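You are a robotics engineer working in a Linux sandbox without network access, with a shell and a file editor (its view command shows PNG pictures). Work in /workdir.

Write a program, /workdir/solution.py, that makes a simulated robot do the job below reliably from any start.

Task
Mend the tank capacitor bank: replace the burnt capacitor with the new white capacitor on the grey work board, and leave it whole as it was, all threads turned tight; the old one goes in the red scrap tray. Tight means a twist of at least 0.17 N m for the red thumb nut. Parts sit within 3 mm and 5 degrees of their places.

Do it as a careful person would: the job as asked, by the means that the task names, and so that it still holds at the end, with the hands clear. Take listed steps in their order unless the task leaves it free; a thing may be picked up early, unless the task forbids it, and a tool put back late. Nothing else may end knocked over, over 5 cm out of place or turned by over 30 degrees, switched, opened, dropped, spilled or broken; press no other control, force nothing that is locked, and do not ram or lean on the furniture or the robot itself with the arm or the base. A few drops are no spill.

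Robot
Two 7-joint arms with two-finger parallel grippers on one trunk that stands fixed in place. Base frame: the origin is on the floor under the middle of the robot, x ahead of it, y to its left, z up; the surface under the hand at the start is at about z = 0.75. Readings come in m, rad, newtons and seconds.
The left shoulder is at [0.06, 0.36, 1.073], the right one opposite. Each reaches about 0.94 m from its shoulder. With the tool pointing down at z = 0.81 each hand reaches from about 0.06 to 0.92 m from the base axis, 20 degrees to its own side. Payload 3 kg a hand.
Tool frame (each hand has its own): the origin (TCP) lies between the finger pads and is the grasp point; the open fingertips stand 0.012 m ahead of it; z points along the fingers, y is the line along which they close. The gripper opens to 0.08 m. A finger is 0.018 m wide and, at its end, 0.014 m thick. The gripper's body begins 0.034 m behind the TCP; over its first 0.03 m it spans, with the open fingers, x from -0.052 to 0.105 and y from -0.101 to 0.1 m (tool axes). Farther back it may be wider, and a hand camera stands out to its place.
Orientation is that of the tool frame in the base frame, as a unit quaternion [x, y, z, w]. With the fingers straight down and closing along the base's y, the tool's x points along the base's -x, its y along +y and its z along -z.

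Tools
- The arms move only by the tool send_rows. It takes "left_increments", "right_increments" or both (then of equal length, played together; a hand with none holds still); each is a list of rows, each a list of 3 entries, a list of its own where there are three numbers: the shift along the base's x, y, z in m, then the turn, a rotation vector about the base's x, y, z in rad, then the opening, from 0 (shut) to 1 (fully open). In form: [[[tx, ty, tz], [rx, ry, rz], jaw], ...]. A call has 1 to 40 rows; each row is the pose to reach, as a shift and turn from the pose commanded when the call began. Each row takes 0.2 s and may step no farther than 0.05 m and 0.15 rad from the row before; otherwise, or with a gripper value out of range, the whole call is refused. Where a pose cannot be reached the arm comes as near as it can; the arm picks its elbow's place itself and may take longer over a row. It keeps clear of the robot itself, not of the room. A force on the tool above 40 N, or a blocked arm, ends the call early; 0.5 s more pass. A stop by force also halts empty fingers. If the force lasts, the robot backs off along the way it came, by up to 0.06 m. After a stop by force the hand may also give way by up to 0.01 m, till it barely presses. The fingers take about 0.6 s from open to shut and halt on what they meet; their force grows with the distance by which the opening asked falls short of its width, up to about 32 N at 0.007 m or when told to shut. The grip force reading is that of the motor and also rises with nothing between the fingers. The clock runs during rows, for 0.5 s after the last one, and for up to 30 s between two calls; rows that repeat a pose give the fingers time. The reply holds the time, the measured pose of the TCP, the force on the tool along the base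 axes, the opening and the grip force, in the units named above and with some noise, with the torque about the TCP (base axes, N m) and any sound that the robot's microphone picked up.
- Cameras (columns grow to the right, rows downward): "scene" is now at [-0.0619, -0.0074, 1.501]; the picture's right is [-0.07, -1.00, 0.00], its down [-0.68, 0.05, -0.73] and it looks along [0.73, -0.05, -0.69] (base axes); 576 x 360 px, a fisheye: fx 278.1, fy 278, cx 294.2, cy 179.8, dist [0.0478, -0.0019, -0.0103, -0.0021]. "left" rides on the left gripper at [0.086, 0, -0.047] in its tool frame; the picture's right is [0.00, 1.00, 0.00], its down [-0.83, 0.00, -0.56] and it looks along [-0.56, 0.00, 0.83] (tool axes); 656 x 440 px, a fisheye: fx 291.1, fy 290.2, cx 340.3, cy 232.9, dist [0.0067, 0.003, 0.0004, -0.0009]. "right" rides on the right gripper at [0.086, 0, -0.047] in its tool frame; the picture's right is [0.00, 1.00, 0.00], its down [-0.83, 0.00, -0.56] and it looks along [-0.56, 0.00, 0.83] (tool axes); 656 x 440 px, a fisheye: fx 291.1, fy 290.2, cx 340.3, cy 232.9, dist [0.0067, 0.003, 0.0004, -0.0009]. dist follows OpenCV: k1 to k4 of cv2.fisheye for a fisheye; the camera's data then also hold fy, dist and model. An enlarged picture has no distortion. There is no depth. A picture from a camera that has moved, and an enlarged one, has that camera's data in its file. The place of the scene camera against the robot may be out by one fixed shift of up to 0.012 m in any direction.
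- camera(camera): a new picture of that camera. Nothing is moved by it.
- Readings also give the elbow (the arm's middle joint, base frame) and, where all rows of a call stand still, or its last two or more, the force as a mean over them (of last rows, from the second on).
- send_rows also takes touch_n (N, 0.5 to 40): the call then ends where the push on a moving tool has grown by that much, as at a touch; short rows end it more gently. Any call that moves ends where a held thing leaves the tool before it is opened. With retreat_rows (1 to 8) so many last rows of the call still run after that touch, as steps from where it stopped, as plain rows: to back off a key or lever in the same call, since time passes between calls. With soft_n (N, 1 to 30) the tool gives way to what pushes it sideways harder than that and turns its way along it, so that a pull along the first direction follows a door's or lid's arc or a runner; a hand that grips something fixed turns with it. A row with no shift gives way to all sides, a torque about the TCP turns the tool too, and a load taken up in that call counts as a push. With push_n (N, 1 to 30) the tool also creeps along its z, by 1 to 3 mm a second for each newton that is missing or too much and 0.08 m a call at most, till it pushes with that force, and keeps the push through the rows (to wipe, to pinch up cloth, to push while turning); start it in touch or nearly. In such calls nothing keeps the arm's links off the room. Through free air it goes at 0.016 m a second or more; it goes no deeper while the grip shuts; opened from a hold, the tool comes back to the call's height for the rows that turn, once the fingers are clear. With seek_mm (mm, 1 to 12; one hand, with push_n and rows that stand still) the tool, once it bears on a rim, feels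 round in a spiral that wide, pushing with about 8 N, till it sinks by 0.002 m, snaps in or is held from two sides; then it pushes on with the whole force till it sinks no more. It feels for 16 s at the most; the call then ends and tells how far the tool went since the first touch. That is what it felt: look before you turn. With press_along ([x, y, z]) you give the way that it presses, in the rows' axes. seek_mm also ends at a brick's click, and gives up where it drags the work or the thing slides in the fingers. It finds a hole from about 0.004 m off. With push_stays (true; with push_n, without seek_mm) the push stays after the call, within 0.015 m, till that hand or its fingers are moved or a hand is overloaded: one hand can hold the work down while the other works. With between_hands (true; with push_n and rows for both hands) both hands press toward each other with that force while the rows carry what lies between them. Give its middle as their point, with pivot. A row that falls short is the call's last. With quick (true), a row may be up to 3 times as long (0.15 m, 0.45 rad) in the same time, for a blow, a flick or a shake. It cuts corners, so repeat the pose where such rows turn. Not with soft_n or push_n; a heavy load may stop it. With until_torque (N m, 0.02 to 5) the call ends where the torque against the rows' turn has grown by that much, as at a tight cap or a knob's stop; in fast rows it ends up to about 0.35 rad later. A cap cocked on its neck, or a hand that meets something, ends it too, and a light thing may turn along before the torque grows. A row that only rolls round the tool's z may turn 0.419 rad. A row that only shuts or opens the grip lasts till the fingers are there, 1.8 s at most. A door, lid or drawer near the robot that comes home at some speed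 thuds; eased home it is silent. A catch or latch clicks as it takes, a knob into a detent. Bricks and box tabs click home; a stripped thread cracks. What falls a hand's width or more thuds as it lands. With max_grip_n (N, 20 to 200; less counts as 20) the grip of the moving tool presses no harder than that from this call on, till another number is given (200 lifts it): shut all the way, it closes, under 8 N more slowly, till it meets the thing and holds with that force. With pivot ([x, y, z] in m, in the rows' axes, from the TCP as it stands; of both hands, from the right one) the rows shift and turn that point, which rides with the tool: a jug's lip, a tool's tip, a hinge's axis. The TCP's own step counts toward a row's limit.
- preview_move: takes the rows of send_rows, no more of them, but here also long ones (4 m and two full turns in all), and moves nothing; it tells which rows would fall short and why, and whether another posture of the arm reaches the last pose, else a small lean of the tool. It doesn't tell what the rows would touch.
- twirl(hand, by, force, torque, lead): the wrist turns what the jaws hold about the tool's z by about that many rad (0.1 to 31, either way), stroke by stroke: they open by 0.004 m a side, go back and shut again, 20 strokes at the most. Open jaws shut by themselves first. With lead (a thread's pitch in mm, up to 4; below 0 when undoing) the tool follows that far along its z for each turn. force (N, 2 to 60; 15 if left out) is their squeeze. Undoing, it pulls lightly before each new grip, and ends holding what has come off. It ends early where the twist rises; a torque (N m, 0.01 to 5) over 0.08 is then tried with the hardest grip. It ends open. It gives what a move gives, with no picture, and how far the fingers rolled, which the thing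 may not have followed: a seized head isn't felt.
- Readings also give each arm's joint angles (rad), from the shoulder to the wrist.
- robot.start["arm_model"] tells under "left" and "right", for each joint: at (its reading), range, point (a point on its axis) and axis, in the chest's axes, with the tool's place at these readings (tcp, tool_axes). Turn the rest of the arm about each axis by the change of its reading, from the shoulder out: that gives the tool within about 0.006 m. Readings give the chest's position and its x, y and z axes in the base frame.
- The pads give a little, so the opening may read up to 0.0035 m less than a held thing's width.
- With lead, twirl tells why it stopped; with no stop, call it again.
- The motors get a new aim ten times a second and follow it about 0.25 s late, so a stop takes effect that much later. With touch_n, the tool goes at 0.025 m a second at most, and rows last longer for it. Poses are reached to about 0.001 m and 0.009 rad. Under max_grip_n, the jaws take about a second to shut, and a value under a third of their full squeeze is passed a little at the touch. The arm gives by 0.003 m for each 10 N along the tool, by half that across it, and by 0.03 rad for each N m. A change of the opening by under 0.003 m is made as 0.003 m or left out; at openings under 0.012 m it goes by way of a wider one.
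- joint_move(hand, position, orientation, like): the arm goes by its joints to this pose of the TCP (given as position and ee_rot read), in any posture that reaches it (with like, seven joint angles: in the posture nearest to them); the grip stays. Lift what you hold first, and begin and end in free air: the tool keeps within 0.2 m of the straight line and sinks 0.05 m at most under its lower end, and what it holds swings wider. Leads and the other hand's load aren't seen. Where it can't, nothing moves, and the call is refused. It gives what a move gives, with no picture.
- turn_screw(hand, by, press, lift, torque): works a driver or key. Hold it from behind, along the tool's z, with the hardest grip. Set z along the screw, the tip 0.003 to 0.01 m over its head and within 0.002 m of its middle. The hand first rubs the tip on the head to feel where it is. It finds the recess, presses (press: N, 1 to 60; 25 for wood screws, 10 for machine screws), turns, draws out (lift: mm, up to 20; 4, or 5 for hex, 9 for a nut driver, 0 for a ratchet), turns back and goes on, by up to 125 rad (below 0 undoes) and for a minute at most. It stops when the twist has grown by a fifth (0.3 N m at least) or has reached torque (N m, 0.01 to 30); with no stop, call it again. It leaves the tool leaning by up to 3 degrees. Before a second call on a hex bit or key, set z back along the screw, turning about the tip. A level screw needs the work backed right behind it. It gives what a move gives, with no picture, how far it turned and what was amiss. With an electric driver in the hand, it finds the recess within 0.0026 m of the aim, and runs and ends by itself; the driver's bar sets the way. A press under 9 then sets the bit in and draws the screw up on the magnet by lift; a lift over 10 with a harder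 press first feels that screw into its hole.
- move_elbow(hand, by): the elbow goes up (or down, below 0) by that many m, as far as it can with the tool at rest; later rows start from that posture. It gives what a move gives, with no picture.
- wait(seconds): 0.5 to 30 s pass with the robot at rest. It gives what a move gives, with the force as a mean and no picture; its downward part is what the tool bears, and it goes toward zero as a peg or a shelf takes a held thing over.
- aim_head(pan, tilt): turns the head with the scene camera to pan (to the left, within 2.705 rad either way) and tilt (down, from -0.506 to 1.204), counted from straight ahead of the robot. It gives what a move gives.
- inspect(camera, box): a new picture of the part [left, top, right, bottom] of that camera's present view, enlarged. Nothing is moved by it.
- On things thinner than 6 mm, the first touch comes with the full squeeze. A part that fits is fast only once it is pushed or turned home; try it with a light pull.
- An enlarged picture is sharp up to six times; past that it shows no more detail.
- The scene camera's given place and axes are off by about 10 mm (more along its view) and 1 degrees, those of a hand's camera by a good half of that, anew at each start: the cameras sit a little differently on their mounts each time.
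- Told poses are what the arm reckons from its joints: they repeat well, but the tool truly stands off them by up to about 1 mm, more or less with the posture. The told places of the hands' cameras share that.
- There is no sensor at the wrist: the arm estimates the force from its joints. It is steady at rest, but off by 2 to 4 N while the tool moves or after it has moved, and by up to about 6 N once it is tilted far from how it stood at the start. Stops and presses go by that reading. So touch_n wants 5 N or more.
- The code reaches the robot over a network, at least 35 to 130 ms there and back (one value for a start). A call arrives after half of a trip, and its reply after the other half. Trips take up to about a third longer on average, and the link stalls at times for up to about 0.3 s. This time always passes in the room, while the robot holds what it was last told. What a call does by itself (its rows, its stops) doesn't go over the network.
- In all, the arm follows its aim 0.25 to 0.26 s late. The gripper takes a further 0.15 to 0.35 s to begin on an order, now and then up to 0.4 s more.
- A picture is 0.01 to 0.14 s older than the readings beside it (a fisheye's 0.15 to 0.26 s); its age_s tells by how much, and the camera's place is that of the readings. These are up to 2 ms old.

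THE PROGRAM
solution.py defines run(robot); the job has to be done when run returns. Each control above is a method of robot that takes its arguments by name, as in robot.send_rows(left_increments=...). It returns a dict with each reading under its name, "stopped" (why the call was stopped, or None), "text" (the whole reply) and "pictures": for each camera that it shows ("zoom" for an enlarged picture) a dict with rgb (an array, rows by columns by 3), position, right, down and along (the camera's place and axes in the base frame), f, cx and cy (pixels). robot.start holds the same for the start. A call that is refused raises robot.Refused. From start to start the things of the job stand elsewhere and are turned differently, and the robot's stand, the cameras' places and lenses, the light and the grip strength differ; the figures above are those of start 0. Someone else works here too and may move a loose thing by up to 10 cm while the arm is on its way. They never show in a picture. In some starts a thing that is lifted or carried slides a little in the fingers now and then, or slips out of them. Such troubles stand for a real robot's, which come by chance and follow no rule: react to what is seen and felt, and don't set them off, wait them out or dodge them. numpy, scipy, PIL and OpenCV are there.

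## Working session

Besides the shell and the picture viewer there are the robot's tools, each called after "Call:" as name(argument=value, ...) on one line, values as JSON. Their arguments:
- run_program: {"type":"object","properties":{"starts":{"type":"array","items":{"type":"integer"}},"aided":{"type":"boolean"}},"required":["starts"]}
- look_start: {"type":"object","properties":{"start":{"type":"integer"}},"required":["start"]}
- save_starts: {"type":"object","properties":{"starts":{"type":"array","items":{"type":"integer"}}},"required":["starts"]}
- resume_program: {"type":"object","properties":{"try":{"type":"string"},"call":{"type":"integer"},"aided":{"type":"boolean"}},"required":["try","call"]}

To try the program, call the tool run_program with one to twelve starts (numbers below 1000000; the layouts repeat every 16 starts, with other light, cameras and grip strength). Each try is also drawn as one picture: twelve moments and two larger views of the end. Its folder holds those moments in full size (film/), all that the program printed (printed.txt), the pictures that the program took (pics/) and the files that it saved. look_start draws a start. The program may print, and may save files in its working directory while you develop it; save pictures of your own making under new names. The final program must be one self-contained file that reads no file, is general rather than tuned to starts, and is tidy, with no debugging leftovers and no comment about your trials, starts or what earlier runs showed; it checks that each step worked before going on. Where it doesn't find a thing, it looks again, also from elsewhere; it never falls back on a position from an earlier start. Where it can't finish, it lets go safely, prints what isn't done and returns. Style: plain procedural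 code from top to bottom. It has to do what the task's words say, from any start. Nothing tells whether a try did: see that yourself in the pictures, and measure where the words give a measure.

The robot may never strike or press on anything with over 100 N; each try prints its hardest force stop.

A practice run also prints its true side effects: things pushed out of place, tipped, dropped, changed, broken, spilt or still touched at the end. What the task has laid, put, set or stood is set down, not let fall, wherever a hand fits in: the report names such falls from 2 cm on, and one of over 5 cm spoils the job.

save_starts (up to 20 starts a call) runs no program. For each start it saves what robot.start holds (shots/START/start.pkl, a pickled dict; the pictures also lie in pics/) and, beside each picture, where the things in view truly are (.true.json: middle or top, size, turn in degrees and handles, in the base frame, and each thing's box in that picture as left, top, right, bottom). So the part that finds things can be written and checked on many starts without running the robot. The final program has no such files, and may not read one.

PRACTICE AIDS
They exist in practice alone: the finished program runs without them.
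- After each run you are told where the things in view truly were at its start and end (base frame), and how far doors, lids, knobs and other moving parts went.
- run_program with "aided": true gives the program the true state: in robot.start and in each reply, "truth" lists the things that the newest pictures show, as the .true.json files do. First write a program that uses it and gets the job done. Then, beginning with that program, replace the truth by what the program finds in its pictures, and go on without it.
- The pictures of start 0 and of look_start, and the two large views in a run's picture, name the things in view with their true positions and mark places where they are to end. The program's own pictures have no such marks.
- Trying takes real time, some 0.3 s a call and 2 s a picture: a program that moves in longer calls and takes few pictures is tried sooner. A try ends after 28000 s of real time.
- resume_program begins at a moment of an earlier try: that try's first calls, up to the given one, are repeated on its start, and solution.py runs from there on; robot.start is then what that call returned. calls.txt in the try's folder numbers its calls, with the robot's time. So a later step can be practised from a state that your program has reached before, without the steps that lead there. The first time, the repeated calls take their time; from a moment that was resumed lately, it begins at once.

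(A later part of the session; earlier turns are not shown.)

View /workdir/m1.png

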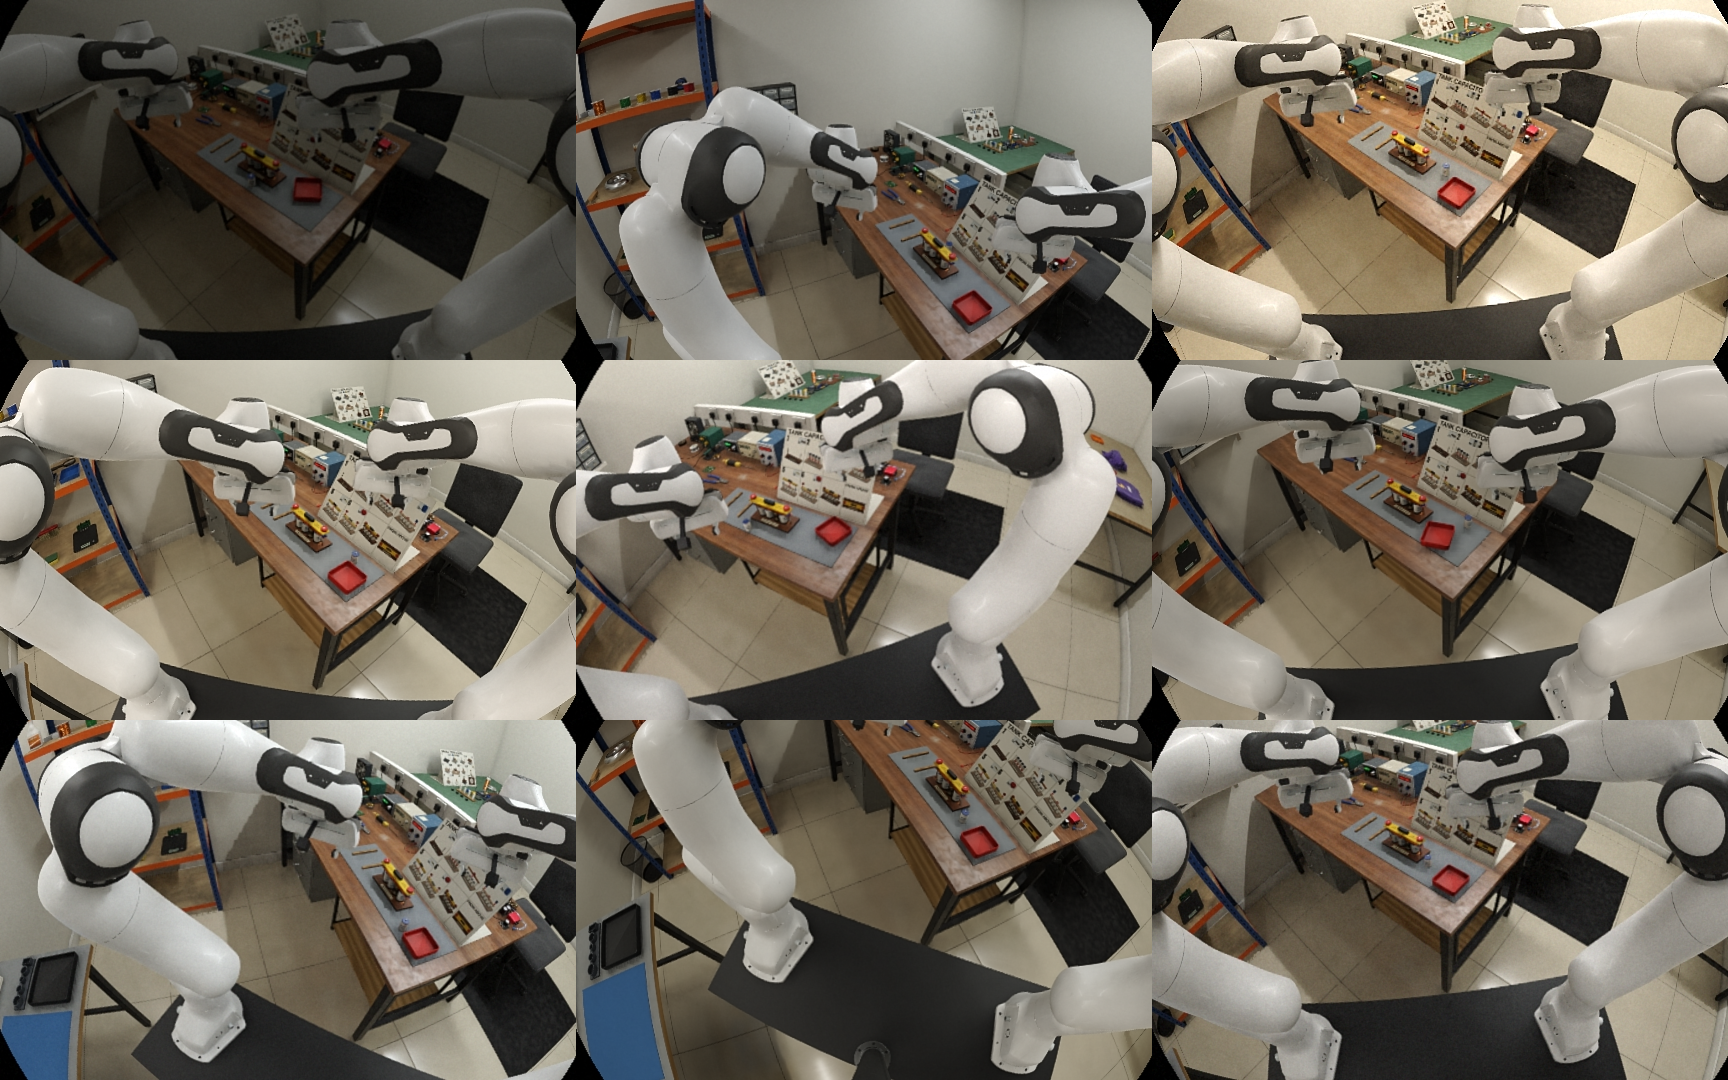

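View /workdir/m2.png

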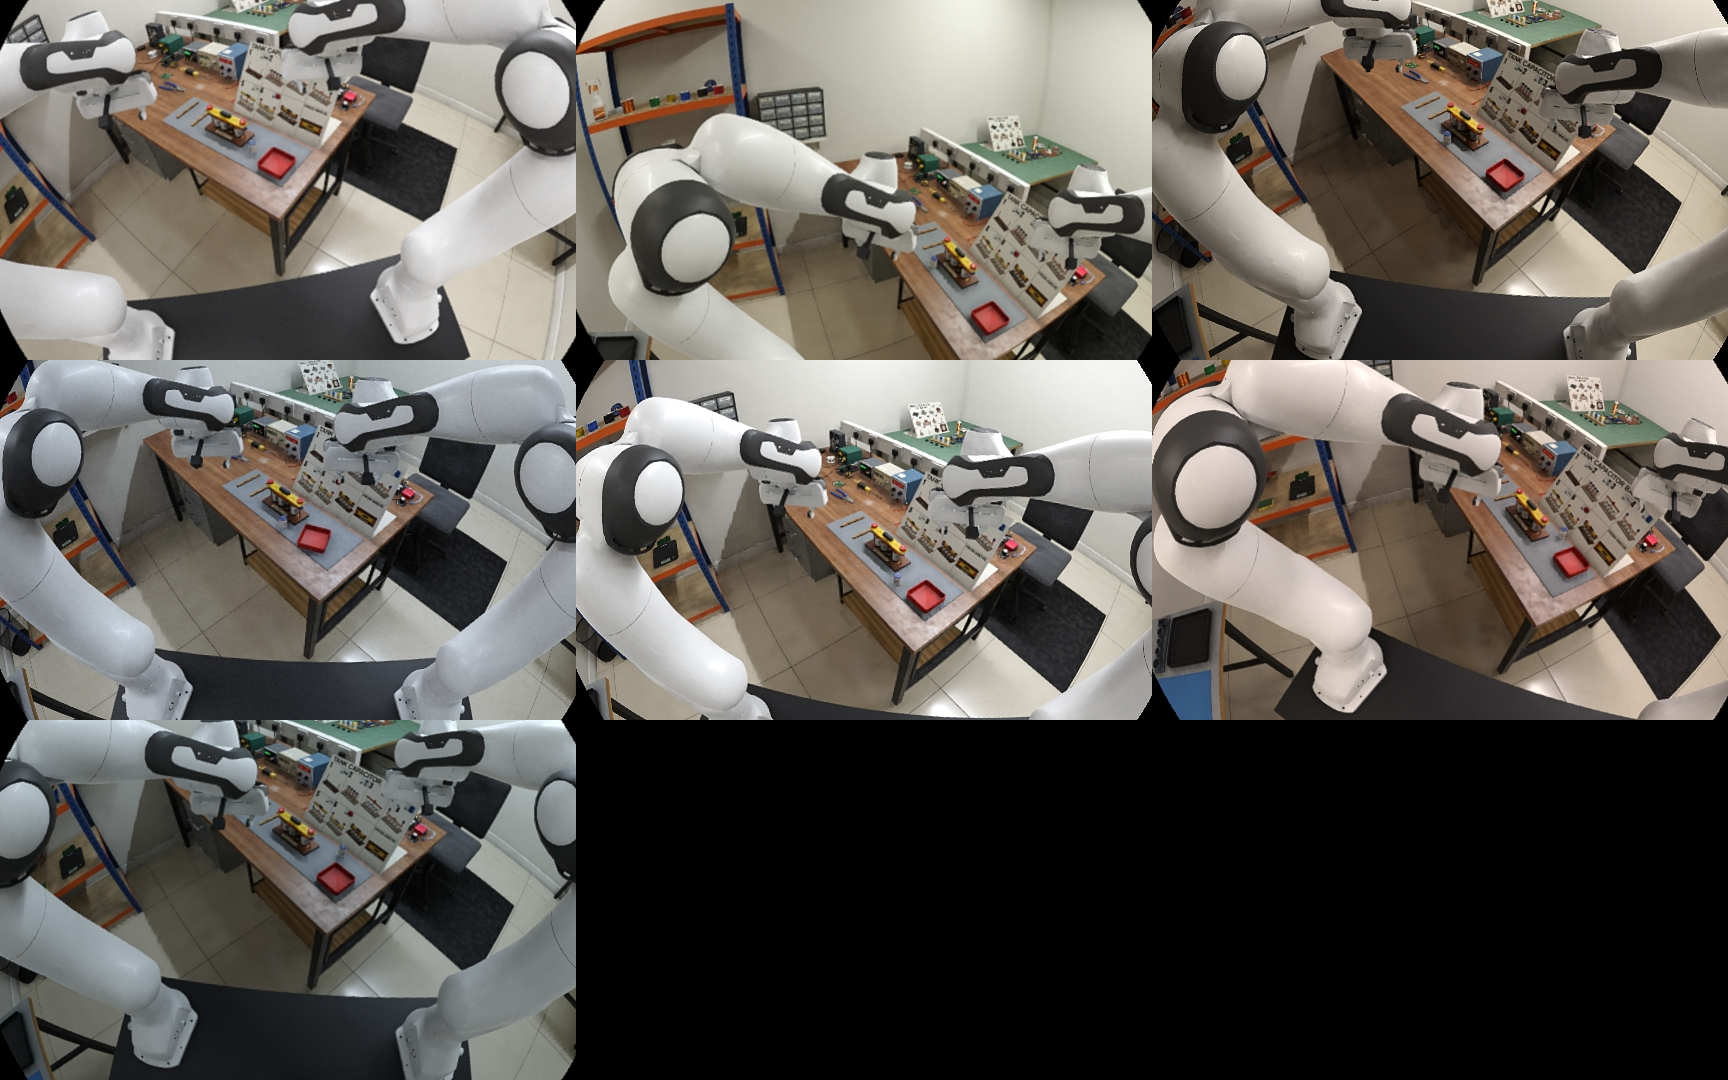

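```bash
cd /workdir; mkdir -p dev; cat > dev/lib.py <<'E'
import numpy as np, cv2, pickle
from scipy.spatial.transform import Rotation as Rot
from PIL import Image
S={}
def init(robot):
    S['robot']=robot; S['last']=robot.start; S['n']=0
    for h in ('left','right'):
        S[h]=dict(p=np.array(robot.start[h+'_position']),R=Rot.from_quat(robot.start[h+'_ee_rot']),jaw=1.0)
def down(yaw,tilt=0.0):
    # yaw: heading from camera to the TCP; tilt>0: fingers lean along heading
    return Rot.from_euler('z',yaw)*Rot.from_euler('y',-tilt)*Rot.from_quat([0,1,0,0])
def sync(h):
    r=S['last']; S[h]['p']=np.array(r[h+'_position']); S[h]['R']=Rot.from_quat(r[h+'_ee_rot'])
def go(h,p,R=None,jaw=None,step=0.04,astep=0.13,hold=0,**kw):
    st=S[h]; p=np.array(p,float)
    if R is None: R=st['R']
    if jaw is None: jaw=st['jaw']
    d=p-st['p']; rv=(R*st['R'].inv()).as_rotvec()
    n=int(max(1,np.ceil(np.linalg.norm(d)/step),np.ceil(np.linalg.norm(rv)/astep)))
    if n+hold>40:
        go(h,st['p']+d/2,Rot.from_rotvec(rv/2)*st['R'],jaw,step,astep,**kw); return go(h,p,R,jaw,step,astep,hold,**kw)
    rows=[[(d*(i+1)/n).tolist(),(rv*(i+1)/n).tolist(),float(jaw)] for i in range(n)]
    rows+=[rows[-1]]*hold
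    r=S['robot'].send_rows(**{h+'_increments':rows},**kw)
    S['last']=r; st['p']=p; st['R']=R; st['jaw']=jaw
    print('go',h,np.round(p,4),'->',r[h+'_position'],r[h+'_wrist_force'],r['stopped'],'t',r['t'])
    return r
def snap(cam,name,box=None):
    rb=S['robot']
    r=rb.camera(camera=cam) if box is None else rb.inspect(camera=cam,box=[int(b) for b in box])
    pic=r['pictures'][cam if box is None else 'zoom']
    pickle.dump((pic,{k:v for k,v in r.items() if k!='pictures'}),open(name+'.pkl','wb'))
    Image.fromarray(pic['rgb']).save(name+'.png')
    return pic
def project(pic,P):
    d=np.asarray(P,float)-pic['position']
    x,y,z=d@pic['right'],d@pic['down'],d@pic['along']
    if pic.get('model')=='fisheye':
        r=np.hypot(x,y); th=np.arctan2(r,z); k=pic['dist']
        t=th*(1+k[0]*th**2+k[1]*th**4+k[2]*th**6+k[3]*th**8)/np.maximum(r,1e-9)
        return np.stack([pic['cx']+pic['f']*x*t,pic['cy']+pic['fy']*y*t],-1)
    return np.stack([pic['cx']+pic['f']*x/z,pic['cy']+pic.get('fy',pic['f'])*y/z],-1)
def zoom_at(cam,pic,P,w,name):
    u,v=project(pic,P)
    return snap(cam,name,[u-w/2,v-w/3,u+w/2,v+w/3])
E
cat > dev/e1.py <<'E'
def run(robot):
    init(robot)
    C=np.array([0.764,0.057,0.81]); a=np.array([1,1,0])/2**.5; n=np.array([1,-1,0])/2**.5
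    yaw=-np.pi/4
    go('right',[0.35,-0.35,1.1])
    r=go('left',np.array([0.66,0.0,1.05]),down(yaw,0.5)); print(r['text']); print(r.keys(), r['pictures'].keys())
    pic=snap('left','leaf')
    L=np.array([0.827,-0.184,0.883])
    z=zoom_at('left',pic,L,330,'leafz'); print({k:(v if k!='rgb' else v.shape) for k,v in z.items()})
    zoom_at('left',pic,L+a*0.1,180,'leafz1')
    zoom_at('left',pic,L-a*0.1,180,'leafz2')
    go('left',C-n*0.08+[0,0,0.15],down(yaw,0.3))
    go('left',C-n*0.08+[0,0,0.06],down(yaw,0.3))
    pic=snap('left','side')
    zoom_at('left',pic,C,330,'sidez')
    zoom_at('left',pic,C+a*0.07,140,'sidez1')
    zoom_at('left',pic,C-a*0.05,140,'sidez2')
    zoom_at('left',pic,[0.697,0.091,0.782],140,'sidez3')
    go('left',C-n*0.0+[0,0,0.15],down(yaw,0.0))
    pic=snap('left','top')
    zoom_at('left',pic,C,330,'topz')
    zoom_at('left',pic,C+a*0.2-[0,0,0.05],240,'topz2')
E
cat dev/lib.py dev/e1.py > solution.py
```

```text
(no output)
```

Call:
run_program(starts=[3], aided=true)

```text
start 3: the program ran to its end; ended at 12 s after 17 calls; force stops 0; side effects: none; picture: runs/002_start3/film.png
truly, at the start (base frame, m): white capacitor middle [0.802, 0.095, 0.796], turned -135.0 degrees; white capacitor middle [0.776, 0.069, 0.796], turned -135.0 degrees; white capacitor middle [0.645, -0.123, 0.782], turned 136.0 degrees; white capacitor middle [0.725, 0.019, 0.796], turned -135.0 degrees; copper bus bar middle [0.764, 0.057, 0.824], turned -135.0 degrees; blue spacer sleeve middle [0.704, -0.003, 0.828], turned -135.0 degrees; yellow guard middle [0.764, 0.057, 0.846], turned -135.0 degrees; red thumb nut middle [0.823, 0.116, 0.847], turned -135.0 degrees; red thumb nut middle [0.704, -0.003, 0.847], turned -135.0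 degrees; burnt capacitor middle [0.751, 0.044, 0.796], turned -135.0 degrees; red scrap tray top [0.559, -0.099, 0.76], turned -135.0 degrees; red scrap tray middle [0.559, -0.099, 0.77], turned -135.0 degrees; tank bank leaflet middle [0.827, -0.183, 0.883], turned -135.0 degrees; capacitor bank base middle [0.764, 0.057, 0.806], turned -135.0 degrees; grey work board middle [0.764, 0.057, 0.758], turned -135.0 degrees
truly, at the end (base frame, m): white capacitor middle [0.802, 0.095, 0.796], turned -135.0 degrees; white capacitor middle [0.776, 0.069, 0.796], turned -135.0 degrees; white capacitor middle [0.645, -0.123, 0.782], turned 136.0 degrees; white capacitor middle [0.725, 0.019, 0.796], turned -135.0 degrees; copper bus bar middle [0.764, 0.057, 0.824], turned -135.0 degrees; blue spacer sleeve middle [0.704, -0.003, 0.828], turned -135.0 degrees; yellow guard middle [0.764, 0.057, 0.846], turned -135.0 degrees; red thumb nut middle [0.823, 0.116, 0.847], turned -135.0 degrees; red thumb nut middle [0.704, -0.003, 0.847], turned -135.0 degrees; burnt capacitor middle [0.751, 0.044, 0.796], turned -135.0 degrees; red scrap tray top [0.559, -0.099, 0.76], turned -135.0 degrees; capacitor bank base middle [0.764, 0.057, 0.806], turned -135.0 degrees; grey work board middle [0.764, 0.057, 0.758], turned -135.0 degrees; tank bank leaflet middle [0.827, -0.183, 0.883], turned -135.0 degrees; supply lead plug middle [0.98, 0.032, 0.753], turned -135.0 degrees; red scrap tray middle [0.559, -0.099, 0.77], turned -135.0 degrees
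go right [ 0.35 -0.35  1.1 ] -> [0.3494, -0.35, 1.0993] [0.5, 0.1, -0.1] None t 2.3
go left [0.66 0.   1.05] -> [0.6594, 0.0001, 1.0502] [1.0, 0.7, -0.9] None t 4.5
t: 4.5
left_position: [0.6594, 0.0001, 1.0502]
left_ee_rot: [0.372, 0.895, -0.095, 0.229]
left_wrist_force: [1.0, 0.7, -0.9]
left_wrist_torque: [-0.39, 0.16, -0.19]
left_opening: 0.0801
left_finger_force: 0.0
left_joint angles: [0.321, 0.29, 0.225, 1.922, 0.145, 0.457, -0.38]
left_elbow: [0.2133, 0.29, 1.353]
right_position: [0.3495, -0.3497, 1.0994]
right_ee_rot: [0.001, 1.0, 0.0, 0.0]
right_wrist_force: [0.6, 0.2, 0.6]
right_wrist_torque: [-0.05, 0.05, 0.01]
right_opening: 0.0801
right_finger_force: 0.1
right_joint angles: [0.145, -0.878, -0.093, 2.74, -0.075, 1.279, 0.108]
right_elbow: [-0.1282, -0.3952, 1.338]
left joints allow a turn about the tool's z of: [4.014, -2.618]
chest position: [-0.0004, -0.0001, 1.073]
chest axes: [[1.0, -0.0001, 0.0002], [0.0001, 1.0, -0.0001], [-0.0002, 0.0001, 1.0]]
head pan, tilt: [0.136, 0.733]
dict_keys(['stopped', 'text', 't', 'left_position', 'left_ee_rot', 'left_wrist_force', 'left_wrist_torque', 'left_opening', 'left_finger_force', 'left_joint angles', 'left_elbow', 'right_position', 'right_ee_rot', 'right_wrist_force', 'right_wrist_torque', 'right_opening', 'right_finger_force', 'right_joint angles', 'right_elbow', "left joints allow a turn about the tool's z of", 'chest position', 'chest axes', 'head pan, tilt', 'truth', 'pictures']) dict_keys([])
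{'position': array([0.591 , 0.0677, 1.049 ]), 'right': array([ 7.070e-01,  7.072e-01, -4.000e-04]), 'down': array([ 0.3211, -0.3203,  0.8912]), 'along': array([ 0.6301, -0.6302, -0.4536]), 'f': 484.9, 'cx': 348.6, 'cy': 314.2, 'age_s': 0.191, 'rgb': (656, 656, 3)}
go left [0.7074 0.1136 0.96  ] -> [0.7073, 0.1133, 0.9601] [-0.2, -0.8, -1.2] None t 7.4
go left [0.7074 0.1136 0.87  ] -> [0.7069, 0.1135, 0.8696] [-0.4, -0.2, -0.6] None t 8.6
go left [0.764 0.057 0.96 ] -> [0.7637, 0.0569, 0.96] [-0.9, 0.2, -1.9] None t 11.7
```

```bash
cd /workdir; ls -R runs/002_start3 | head -70; cat runs/002_start3/calls.txt
```

```text
runs/002_start3:
calls.txt
film
film.png
leaf.pkl
leaf.png
leafz.pkl
leafz.png
leafz1.pkl
leafz1.png
leafz2.pkl
leafz2.png
pics
printed.txt
side.pkl
side.png
sidez.pkl
sidez.png
sidez1.pkl
sidez1.png
sidez2.pkl
sidez2.png
sidez3.pkl
sidez3.png
solution.py
top.pkl
top.png
topz.pkl
topz.png
topz2.pkl
topz2.png

runs/002_start3/film:
00_0s.png
01_0s.png
02_5s.png
03_5s.png
04_5s.png
05_5s.png
06_12s.png
07_12s.png
08_12s.png
09_12s.png
10_12s.png
11_12s.png

runs/002_start3/pics:
000_left.json
000_left.png
000_right.json
000_right.png
000_scene.json
000_scene.png
003_left.json
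003_left.png
004_zoom.json
004_zoom.png
005_zoom.json
005_zoom.png
007_zoom.json
007_zoom.png
010_left.json
010_left.png
011_zoom.json
011_zoom.png
012_zoom.json
012_zoom.png
013_zoom.json
013_zoom.png
014_zoom.json
1 2.3 s send_rows
2 4.5 s send_rows
3 4.6 s camera
4 4.8 s inspect
5 5.2 s inspect
6 5.6 s inspect
7 7.4 s send_rows
8 8.6 s send_rows
9 8.6 s camera
10 8.9 s inspect
11 9.3 s inspect
12 9.7 s inspect
13 10.0 s inspect
14 11.7 s send_rows
15 11.8 s camera
16 12.1 s inspect
17 12.5 s inspect
```

View /workdir/runs/002_start3/leafz.png

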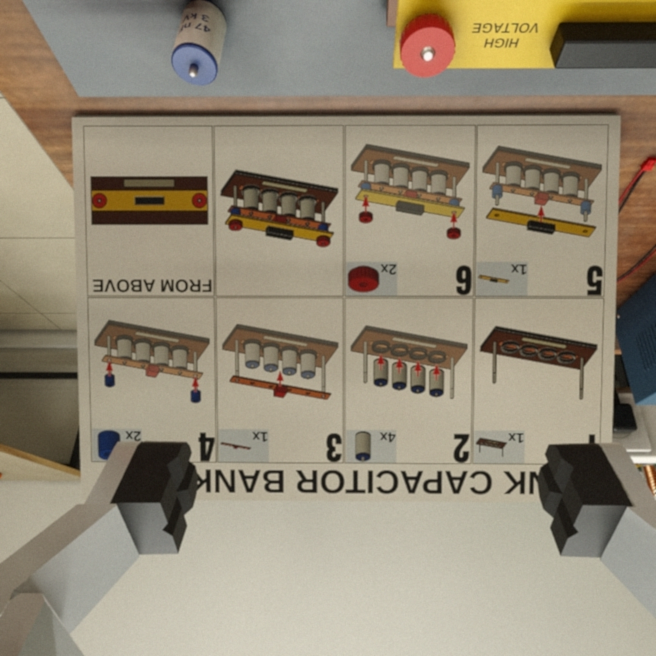

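View /workdir/runs/002_start3/sidez.png

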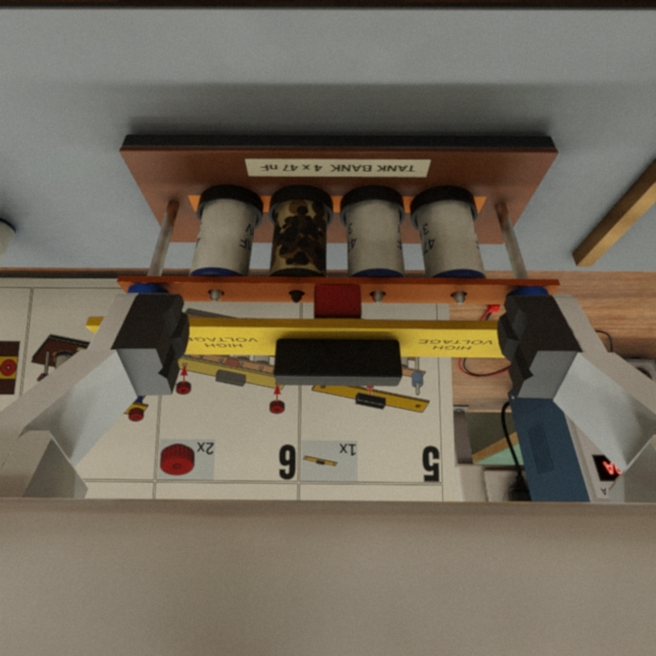

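View /workdir/runs/002_start3/top.png

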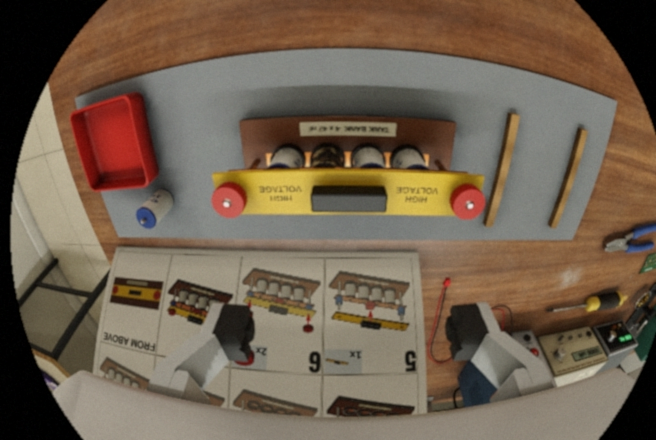

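View /workdir/runs/002_start3/film.png

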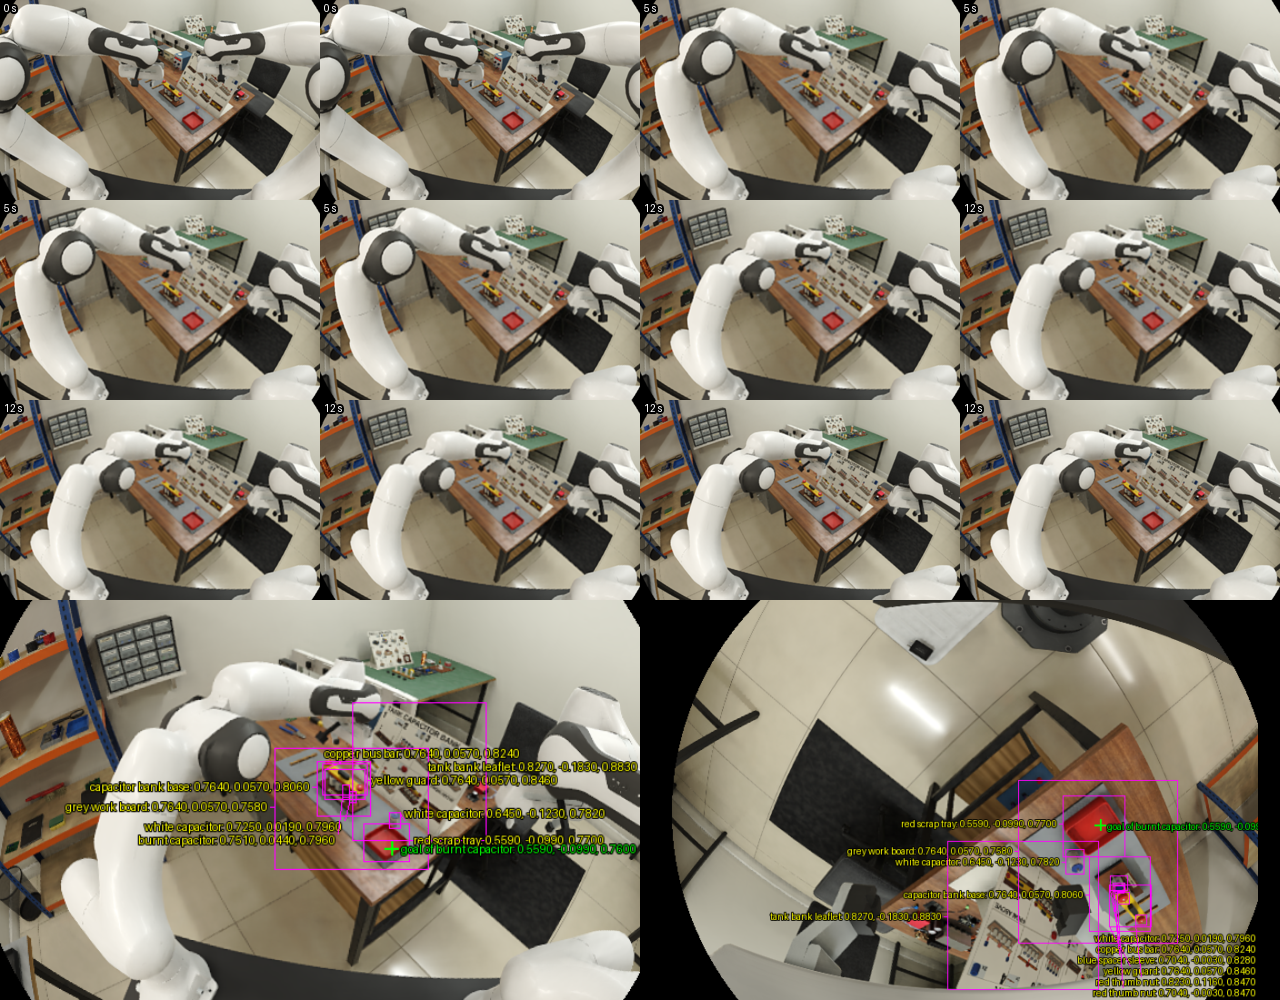

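```bash
cd /workdir; cat > dev/mont.py <<'E'
import sys
from PIL import Image
out=sys.argv[1]; cols=int(sys.argv[2]); fs=sys.argv[3:]
rot=False
if fs[0]=='-r': rot=True; fs=fs[1:]
ims=[Image.open(f).convert('RGB') for f in fs]
if rot: ims=[i.rotate(180) for i in ims]
w=max(i.width for i in ims); h=max(i.height for i in ims)
W=Image.new('RGB',(w*cols,h*((len(ims)+cols-1)//cols)))
for k,i in enumerate(ims): W.paste(i,(w*(k%cols),h*(k//cols)))
if W.width>1980: W=W.resize((1980,int(W.height*1980/W.width)),Image.LANCZOS)
W.save(out)
E
d=runs/002_start3; python3 dev/mont.py m.png 3 -r $d/leafz1.png $d/leafz2.png $d/sidez1.png $d/sidez2.png $d/topz.png $d/topz2.png
```

```text
(no output)
```

View /workdir/m.png

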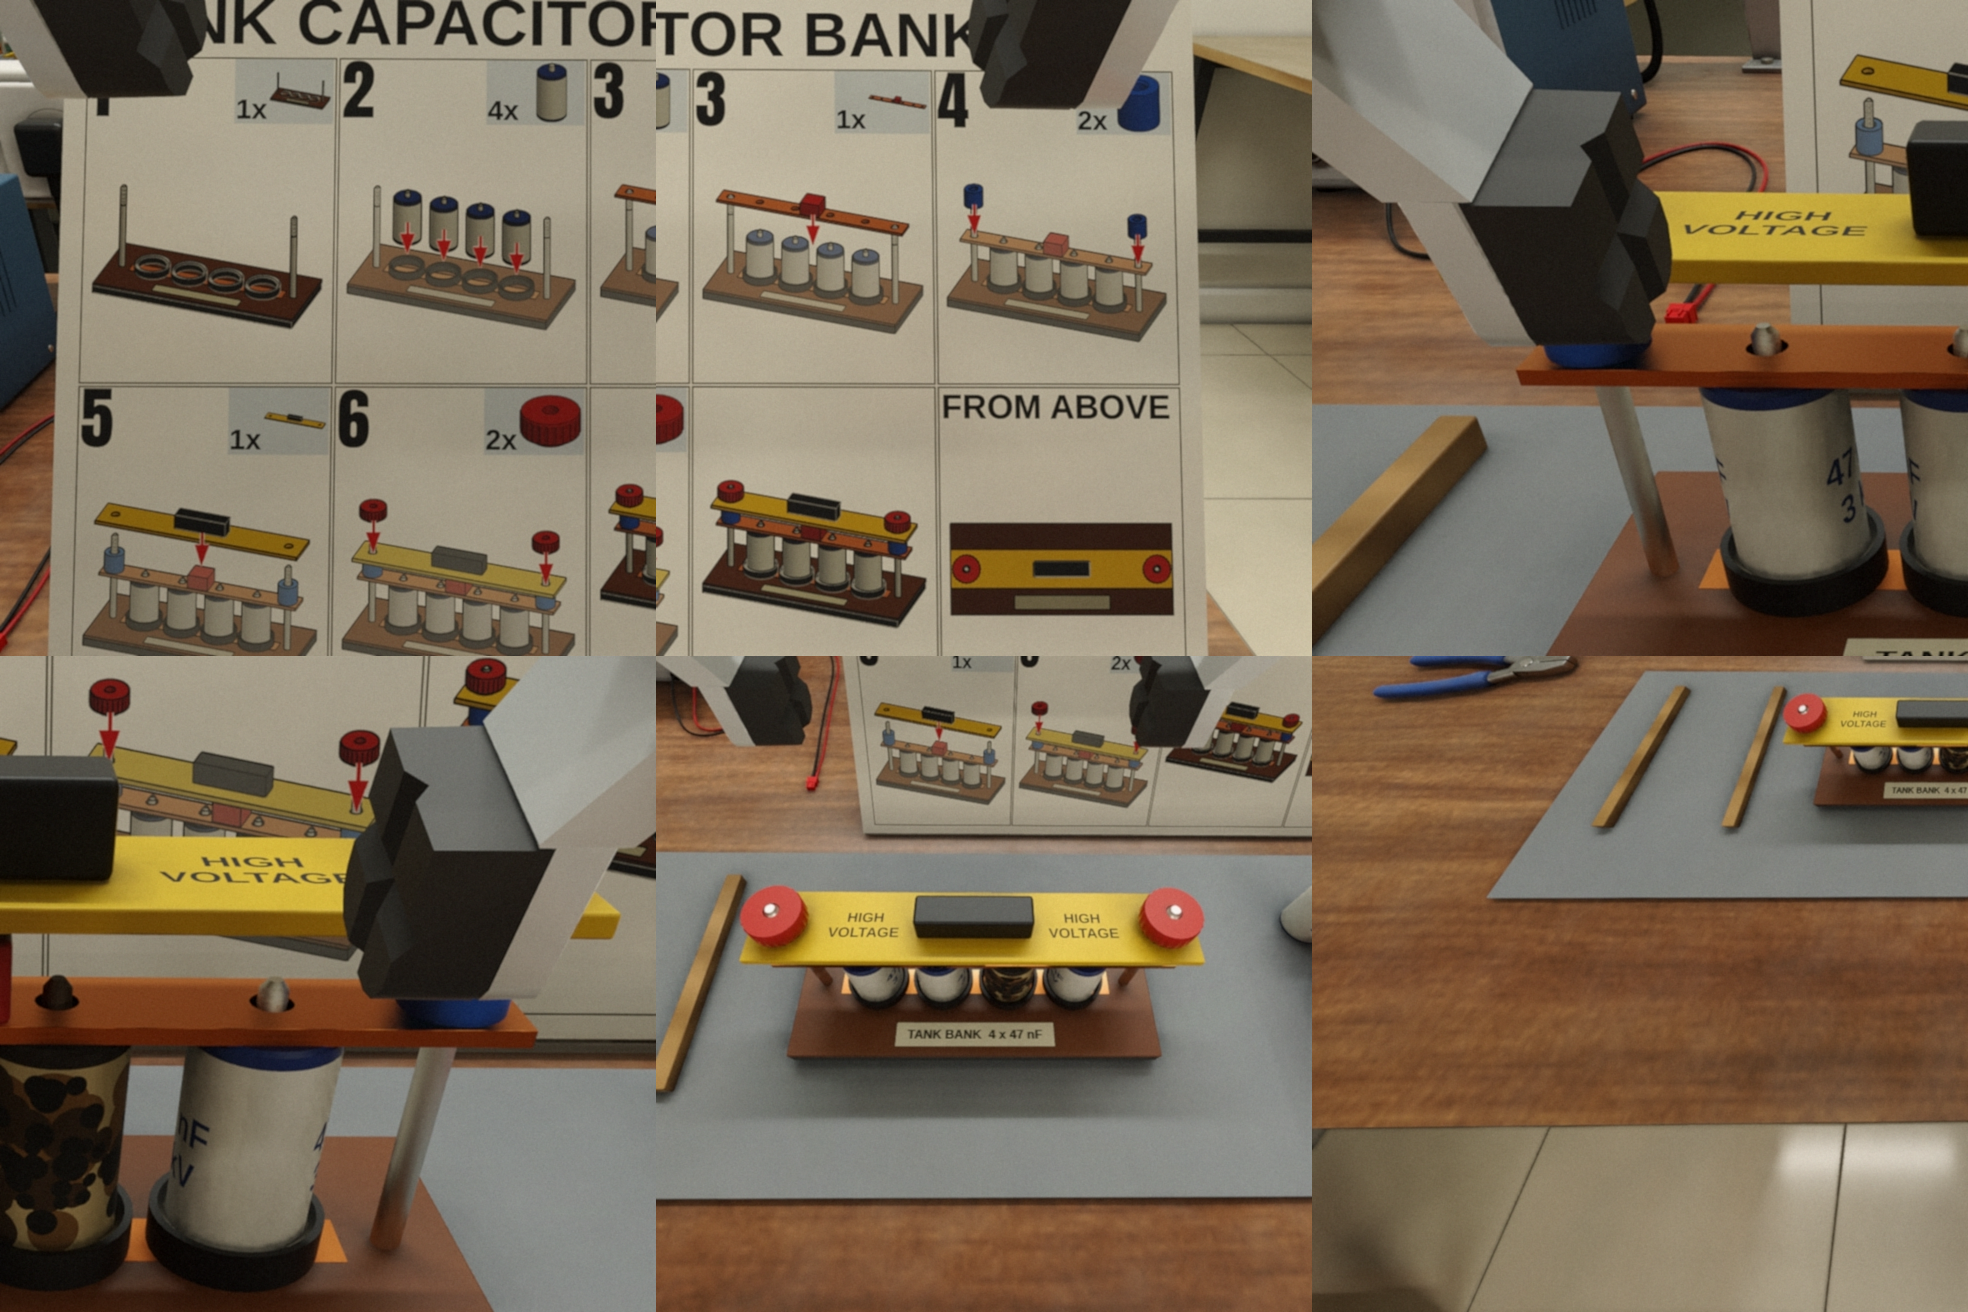

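```bash
cd /workdir; cat >> dev/lib.py <<'E'
C=np.array([0.7636,0.0567,0.0]); A=np.array([1,1,0])/2**.5; N=np.array([1,-1,0])/2**.5
def B(u,v,z): return C+A*u+N*v+np.array([0,0,z])
def short(r,h='left'):
    keep=[l for l in r['text'].split('\n') if not l.startswith(('right','chest','head','left_elbow'))]
    print('   '+' | '.join(keep))
def truth(r,*names):
    for t in r.get('truth',[]) if isinstance(r.get('truth'),list) else r.get('truth',{}).get('things',[]):
        if any(n in t['name'] for n in names): print('      T',t['name'],t.get('centre'),t.get('yaw'),t.get('tilt'),t.get('foot_top_z'))
def tw(**kw):
    r=S['robot'].twirl(hand='left',**kw); S['last']=r; sync('left'); print('twirl',kw); short(r); return r
def look(name,*names):
    r=S['robot'].camera(camera='left'); pic=r['pictures']['left']
    pickle.dump((pic,{k:v for k,v in r.items() if k!='pictures'}),open(name+'.pkl','wb'))
    Image.fromarray(pic['rgb']).save(name+'.png'); truth(r,*names); return pic
E
cat > dev/e2.py <<'E'
def run(robot):
    init(robot)
    print(robot.start['truth'])
    yaw=-np.pi/4
    go('right',[0.35,-0.35,1.1])
    go('left',B(-0.084,0,0.92),down(yaw),jaw=0.55)
    go('left',B(-0.084,0,0.855),step=0.02)
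    pic=look('a0','nut'); zoom_at('left',pic,B(-0.084,0,0.85),140,'a0z')
    short(go('left',B(-0.084,0,0.855),jaw=0.0))
    pic=look('a1','nut'); zoom_at('left',pic,B(-0.084,0,0.85),140,'a1z')
    for k in range(4):
        r=tw(by=-3.0,lead=-1.0,force=25,torque=0.5)
        pic=look(f'b{k}','nut','base'); zoom_at('left',pic,B(-0.084,0,0.85),140,f'b{k}z')
E
cat dev/lib.py dev/e2.py > solution.py
```

```text
(no output)
```

Call:
run_program(starts=[3], aided=true)

```text
start 3: the program ran to its end; ended at 112 s after 20 calls; force stops 0; side effects: none; picture: runs/003_start3/film.png
truly, at the start (base frame, m): white capacitor middle [0.802, 0.095, 0.796], turned -135.0 degrees; white capacitor middle [0.776, 0.069, 0.796], turned -135.0 degrees; white capacitor middle [0.645, -0.123, 0.782], turned 136.0 degrees; white capacitor middle [0.725, 0.019, 0.796], turned -135.0 degrees; copper bus bar middle [0.764, 0.057, 0.824], turned -135.0 degrees; blue spacer sleeve middle [0.704, -0.003, 0.828], turned -135.0 degrees; yellow guard middle [0.764, 0.057, 0.846], turned -135.0 degrees; red thumb nut middle [0.823, 0.116, 0.847], turned -135.0 degrees; red thumb nut middle [0.704, -0.003, 0.847], turned -135.0 degrees; burnt capacitor middle [0.751, 0.044, 0.796], turned -135.0 degrees; red scrap tray top [0.559, -0.099, 0.76], turned -135.0 degrees; red scrap tray middle [0.559, -0.099, 0.77], turned -135.0 degrees; tank bank leaflet middle [0.827, -0.183, 0.883], turned -135.0 degrees; capacitor bank base middle [0.764, 0.057, 0.806], turned -135.0 degrees; grey work board middle [0.764, 0.057, 0.758], turned -135.0 degrees
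truly, at the end (base frame, m): white capacitor middle [0.645, -0.123, 0.782], turned 136.0 degrees; white capacitor middle [0.725, 0.019, 0.796], turned -135.0 degrees; copper bus bar middle [0.763, 0.057, 0.825], turned -135.0 degrees; blue spacer sleeve middle [0.704, -0.002, 0.828], turned -136.0 degrees; yellow guard middle [0.763, 0.057, 0.847], turned -135.0 degrees; red thumb nut middle [0.704, -0.003, 0.849], turned -166.0 degrees; red scrap tray top [0.559, -0.099, 0.76], turned -135.0 degrees; capacitor bank base middle [0.763, 0.057, 0.806], turned -135.0 degrees; grey work board middle [0.764, 0.057, 0.758], turned -135.0 degrees; red scrap tray middle [0.559, -0.099, 0.77], turned -135.0 degrees; tank bank leaflet middle [0.827, -0.183, 0.883], turned -135.0 degrees; driver board middle [0.909, -0.35, 0.76], turned 47.0 degrees; black supply lead middle [1.103, -0.01, 0.752]
ion: [0.7046, -0.0027, 0.8557] | left_ee_rot: [-0.063, 0.998, -0.001, 0.0] | left_wrist_force: [-0.4, -1.2, -2.2] | left_mean force: [-0.4, -1.26, -2.22] | left_wrist_torque: [0.0, -0.04, 0.0] | left_opening: 0.0384 | left_finger_force: 0.0 | left_joint angles: [0.497, 0.848, 0.019, 1.349, -0.016, 0.944, 0.646] | fingers rolled: -3.002 | strokes: 3
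      T red thumb nut [0.823, 0.116, 0.847] -135.0 0 [0.841, 0.854]
      T red thumb nut [0.704, -0.003, 0.847] 37.0 0 [0.841, 0.854]
      T capacitor bank base [0.764, 0.057, 0.806] -135.0 0 [0.756, 0.855]
twirl {'by': -3.0, 'lead': -1.0, 'force': 25, 'torque': 0.5}
   t: 50.6 | left_position: [0.7043, -0.0027, 0.8563] | left_ee_rot: [-0.495, 0.869, -0.002, 0.002] | left_wrist_force: [-0.4, 0.3, -3.0] | left_mean force: [-0.52, 0.3, -3.02] | left_wrist_torque: [-0.16, 0.05, 0.13] | left_opening: 0.0384 | left_finger_force: 0.0 | left_joint angles: [0.618, 0.85, -0.143, 1.353, 0.129, 0.942, 1.484] | fingers rolled: -3.002 | strokes: 2
      T red thumb nut [0.823, 0.116, 0.847] -135.0 0 [0.841, 0.854]
      T red thumb nut [0.704, -0.003, 0.848] -151.0 0 [0.841, 0.854]
      T capacitor bank base [0.764, 0.057, 0.806] -135.0 0 [0.756, 0.855]
twirl {'by': -3.0, 'lead': -1.0, 'force': 25, 'torque': 0.5}
   t: 81.5 | left_position: [0.7045, -0.0022, 0.8565] | left_ee_rot: [-0.434, 0.901, 0.0, 0.003] | left_wrist_force: [-1.1, -0.1, -2.7] | left_mean force: [-1.0, -0.19, -2.72] | left_wrist_torque: [-0.17, 0.04, 0.0] | left_opening: 0.0384 | left_finger_force: 0.0 | left_joint angles: [0.599, 0.848, -0.117, 1.351, 0.103, 0.946, 1.361] | fingers rolled: -3.002 | strokes: 3
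      T red thumb nut [0.823, 0.116, 0.847] -135.0 0 [0.841, 0.854]
      T red thumb nut [0.704, -0.003, 0.848] 21.0 0 [0.842, 0.855]
      T capacitor bank base [0.763, 0.057, 0.806] -135.0 0 [0.756, 0.855]
twirl {'by': -3.0, 'lead': -1.0, 'force': 25, 'torque': 0.5}
   t: 111.4 | left_position: [0.704, -0.0027, 0.8575] | left_ee_rot: [-0.374, 0.927, 0.005, 0.003] | left_wrist_force: [-0.8, 0.3, -1.9] | left_mean force: [-0.84, 0.28, -1.86] | left_wrist_torque: [-0.18, -0.12, 0.04] | left_opening: 0.0384 | left_finger_force: 0.1 | left_joint angles: [0.583, 0.848, -0.093, 1.342, 0.073, 0.956, 1.246] | fingers rolled: -3.002 | strokes: 3
      T red thumb nut [0.823, 0.116, 0.847] -135.0 0 [0.841, 0.854]
      T red thumb nut [0.704, -0.003, 0.849] -166.0 0 [0.842, 0.855]
      T capacitor bank base [0.763, 0.057, 0.806] -135.0 0 [0.756, 0.855]
```

```bash
cd /workdir; d=runs/003_start3; cut -c1-420 $d/printed.txt | head -22; cat $d/calls.txt | tr '\n' ';'; ls -l --time-style=full-iso $d | awk '{print $7,$9}'; python3 dev/mont.py m.png 3 -r $d/a0z.png $d/a1z.png $d/b3z.png $d/a0.png $d/a1.png $d/b3.png
```

```text
[{'name': 'white capacitor', 'centre': [0.802, 0.095, 0.796], 'size': [0.026, 0.026, 0.053], 'yaw': -135.0, 'tilt': 0, 'foot_top_z': [0.77, 0.823]}, {'name': 'white capacitor', 'centre': [0.776, 0.069, 0.796], 'size': [0.026, 0.026, 0.053], 'yaw': -135.0, 'tilt': 0, 'foot_top_z': [0.77, 0.823]}, {'name': 'white capacitor', 'centre': [0.645, -0.123, 0.782], 'size': [0.026, 0.026, 0.053], 'yaw': 136.0, 'tilt': 0, 'foot
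go right [ 0.35 -0.35  1.1 ] -> [0.3494, -0.35, 1.0993] [0.5, 0.1, -0.1] None t 2.3
go left [ 0.7042 -0.0027  0.92  ] -> [0.7043, -0.003, 0.9196] [-0.3, -0.6, -2.2] None t 4.9
go left [ 0.7042 -0.0027  0.855 ] -> [0.7037, -0.0031, 0.8556] [-0.8, -0.1, 0.2] None t 6.2
      T red thumb nut [0.823, 0.116, 0.847] -135.0 0 [0.841, 0.854]
      T red thumb nut [0.704, -0.003, 0.847] -135.0 0 [0.84, 0.853]
go left [ 0.7042 -0.0027  0.855 ] -> [0.7042, -0.0025, 0.8553] [1.3, 1.1, 0.1] None t 8.0
   t: 8.0 | left_position: [0.7042, -0.0025, 0.8553] | left_ee_rot: [0.383, 0.924, 0.0, 0.002] | left_wrist_force: [1.3, 1.1, 0.1] | left_mean force: [0.55, 0.45, 0.13] | left_wrist_torque: [-0.33, -0.22, -0.04] | left_opening: 0.024 | left_finger_force: 43.6 | left_joint angles: [0.382, 0.855, 0.176, 1.351, -0.164, 0.948, -0.19] | left joints allow a turn about the tool's z of: [3.665, -2.618]
      T red thumb nut [0.823, 0.116, 0.847] -135.0 0 [0.841, 0.854]
      T red thumb nut [0.704, -0.003, 0.847] -135.0 0 [0.84, 0.853]
twirl {'by': -3.0, 'lead': -1.0, 'force': 25, 'torque': 0.5}
   t: 30.4 | left_position: [0.7046, -0.0027, 0.8557] | left_ee_rot: [-0.063, 0.998, -0.001, 0.0] | left_wrist_force: [-0.4, -1.2, -2.2] | left_mean force: [-0.4, -1.26, -2.22] | left_wrist_torque: [0.0, -0.04, 0.0] | left_opening: 0.0384 | left_finger_force: 0.0 | left_joint angles: [0.497, 0.848, 0.019, 1.349, -0.016, 0.944, 0.646] | fingers rolled: -3.002 | strokes: 3
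      T red thumb nut [0.823, 0.116, 0.847] -135.0 0 [0.841, 0.854]
      T red thumb nut [0.704, -0.003, 0.847] 37.0 0 [0.841, 0.854]
      T capacitor bank base [0.764, 0.057, 0.806] -135.0 0 [0.756, 0.855]
twirl {'by': -3.0, 'lead': -1.0, 'force': 25, 'torque': 0.5}
   t: 50.6 | left_position: [0.7043, -0.0027, 0.8563] | left_ee_rot: [-0.495, 0.869, -0.002, 0.002] | left_wrist_force: [-0.4, 0.3, -3.0] | left_mean force: [-0.52, 0.3, -3.02] | left_wrist_torque: [-0.16, 0.05, 0.13] | left_opening: 0.0384 | left_finger_force: 0.0 | left_joint angles: [0.618, 0.85, -0.143, 1.353, 0.129, 0.942, 1.484] | fingers rolled: -3.002 | strokes: 2
      T red thumb nut [0.823, 0.116, 0.847] -135.0 0 [0.841, 0.854]
      T red thumb nut [0.704, -0.003, 0.848] -151.0 0 [0.841, 0.854]
      T capacitor bank base [0.764, 0.057, 0.806] -135.0 0 [0.756, 0.855]
twirl {'by': -3.0, 'lead': -1.0, 'force': 25, 'torque': 0.5}
   t: 81.5 | left_position: [0.7045, -0.0022, 0.8565] | left_ee_rot: [-0.434, 0.901, 0.0, 0.003] | left_wrist_force: [-1.1, -0.1, -2.7] | left_mean force: [-1.0, -0.19, -2.72] | left_wrist_torque: [-0.17, 0.04, 0.0] | left_opening: 0.0384 | left_finger_force: 0.0 | left_joint angles: [0.599, 0.848, -0.117, 1.351, 0.103, 0.946, 1.361] | fingers rolled: -3.002 | strokes: 3
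1 2.3 s send_rows;2 4.9 s send_rows;3 6.2 s send_rows;4 6.3 s camera;5 6.5 s inspect;6 8.0 s send_rows;7 8.0 s camera;8 8.3 s inspect;9 30.4 s twirl;10 30.4 s camera;11 30.7 s inspect;12 50.6 s twirl;13 50.6 s camera;14 50.9 s inspect;15 81.5 s twirl;16 81.5 s camera;17 81.8 s inspect;18 111.4 s twirl;19 111.5 s camera;20 111.7 s inspect; 
02:05:24.324159129 a0.pkl
02:05:24.494557393 a0.png
02:05:26.418834178 a0z.pkl
02:05:26.690557485 a0z.png
02:05:34.763600796 a1.pkl
02:05:34.966557834 a1.png
02:05:37.760490650 a1z.pkl
02:05:38.074557965 a1z.png
02:07:46.210820924 b0.pkl
02:07:46.378563377 b0.png
02:07:48.436733067 b0z.pkl
02:07:48.722563476 b0z.png
02:09:19.322567297 b1.pkl
02:09:19.522567306 b1.png
02:09:21.224100083 b1z.pkl
02:09:21.546567391 b1z.png
02:11:41.136195226 b2.pkl
02:11:41.322573287 b2.png
02:11:42.957139818 b2z.pkl
02:11:43.266573369 b2z.png
02:13:47.094399088 b3.pkl
02:13:47.274578599 b3.png
02:13:48.821310993 b3z.pkl
02:13:49.150578678 b3z.png
00:00:00.000000000 calls.txt
02:14:01.086579182 film
00:00:00.000000000 film.png
02:13:48.796559886 pics
02:13:47.274578599 printed.txt
02:05:05.713082288 solution.py
```

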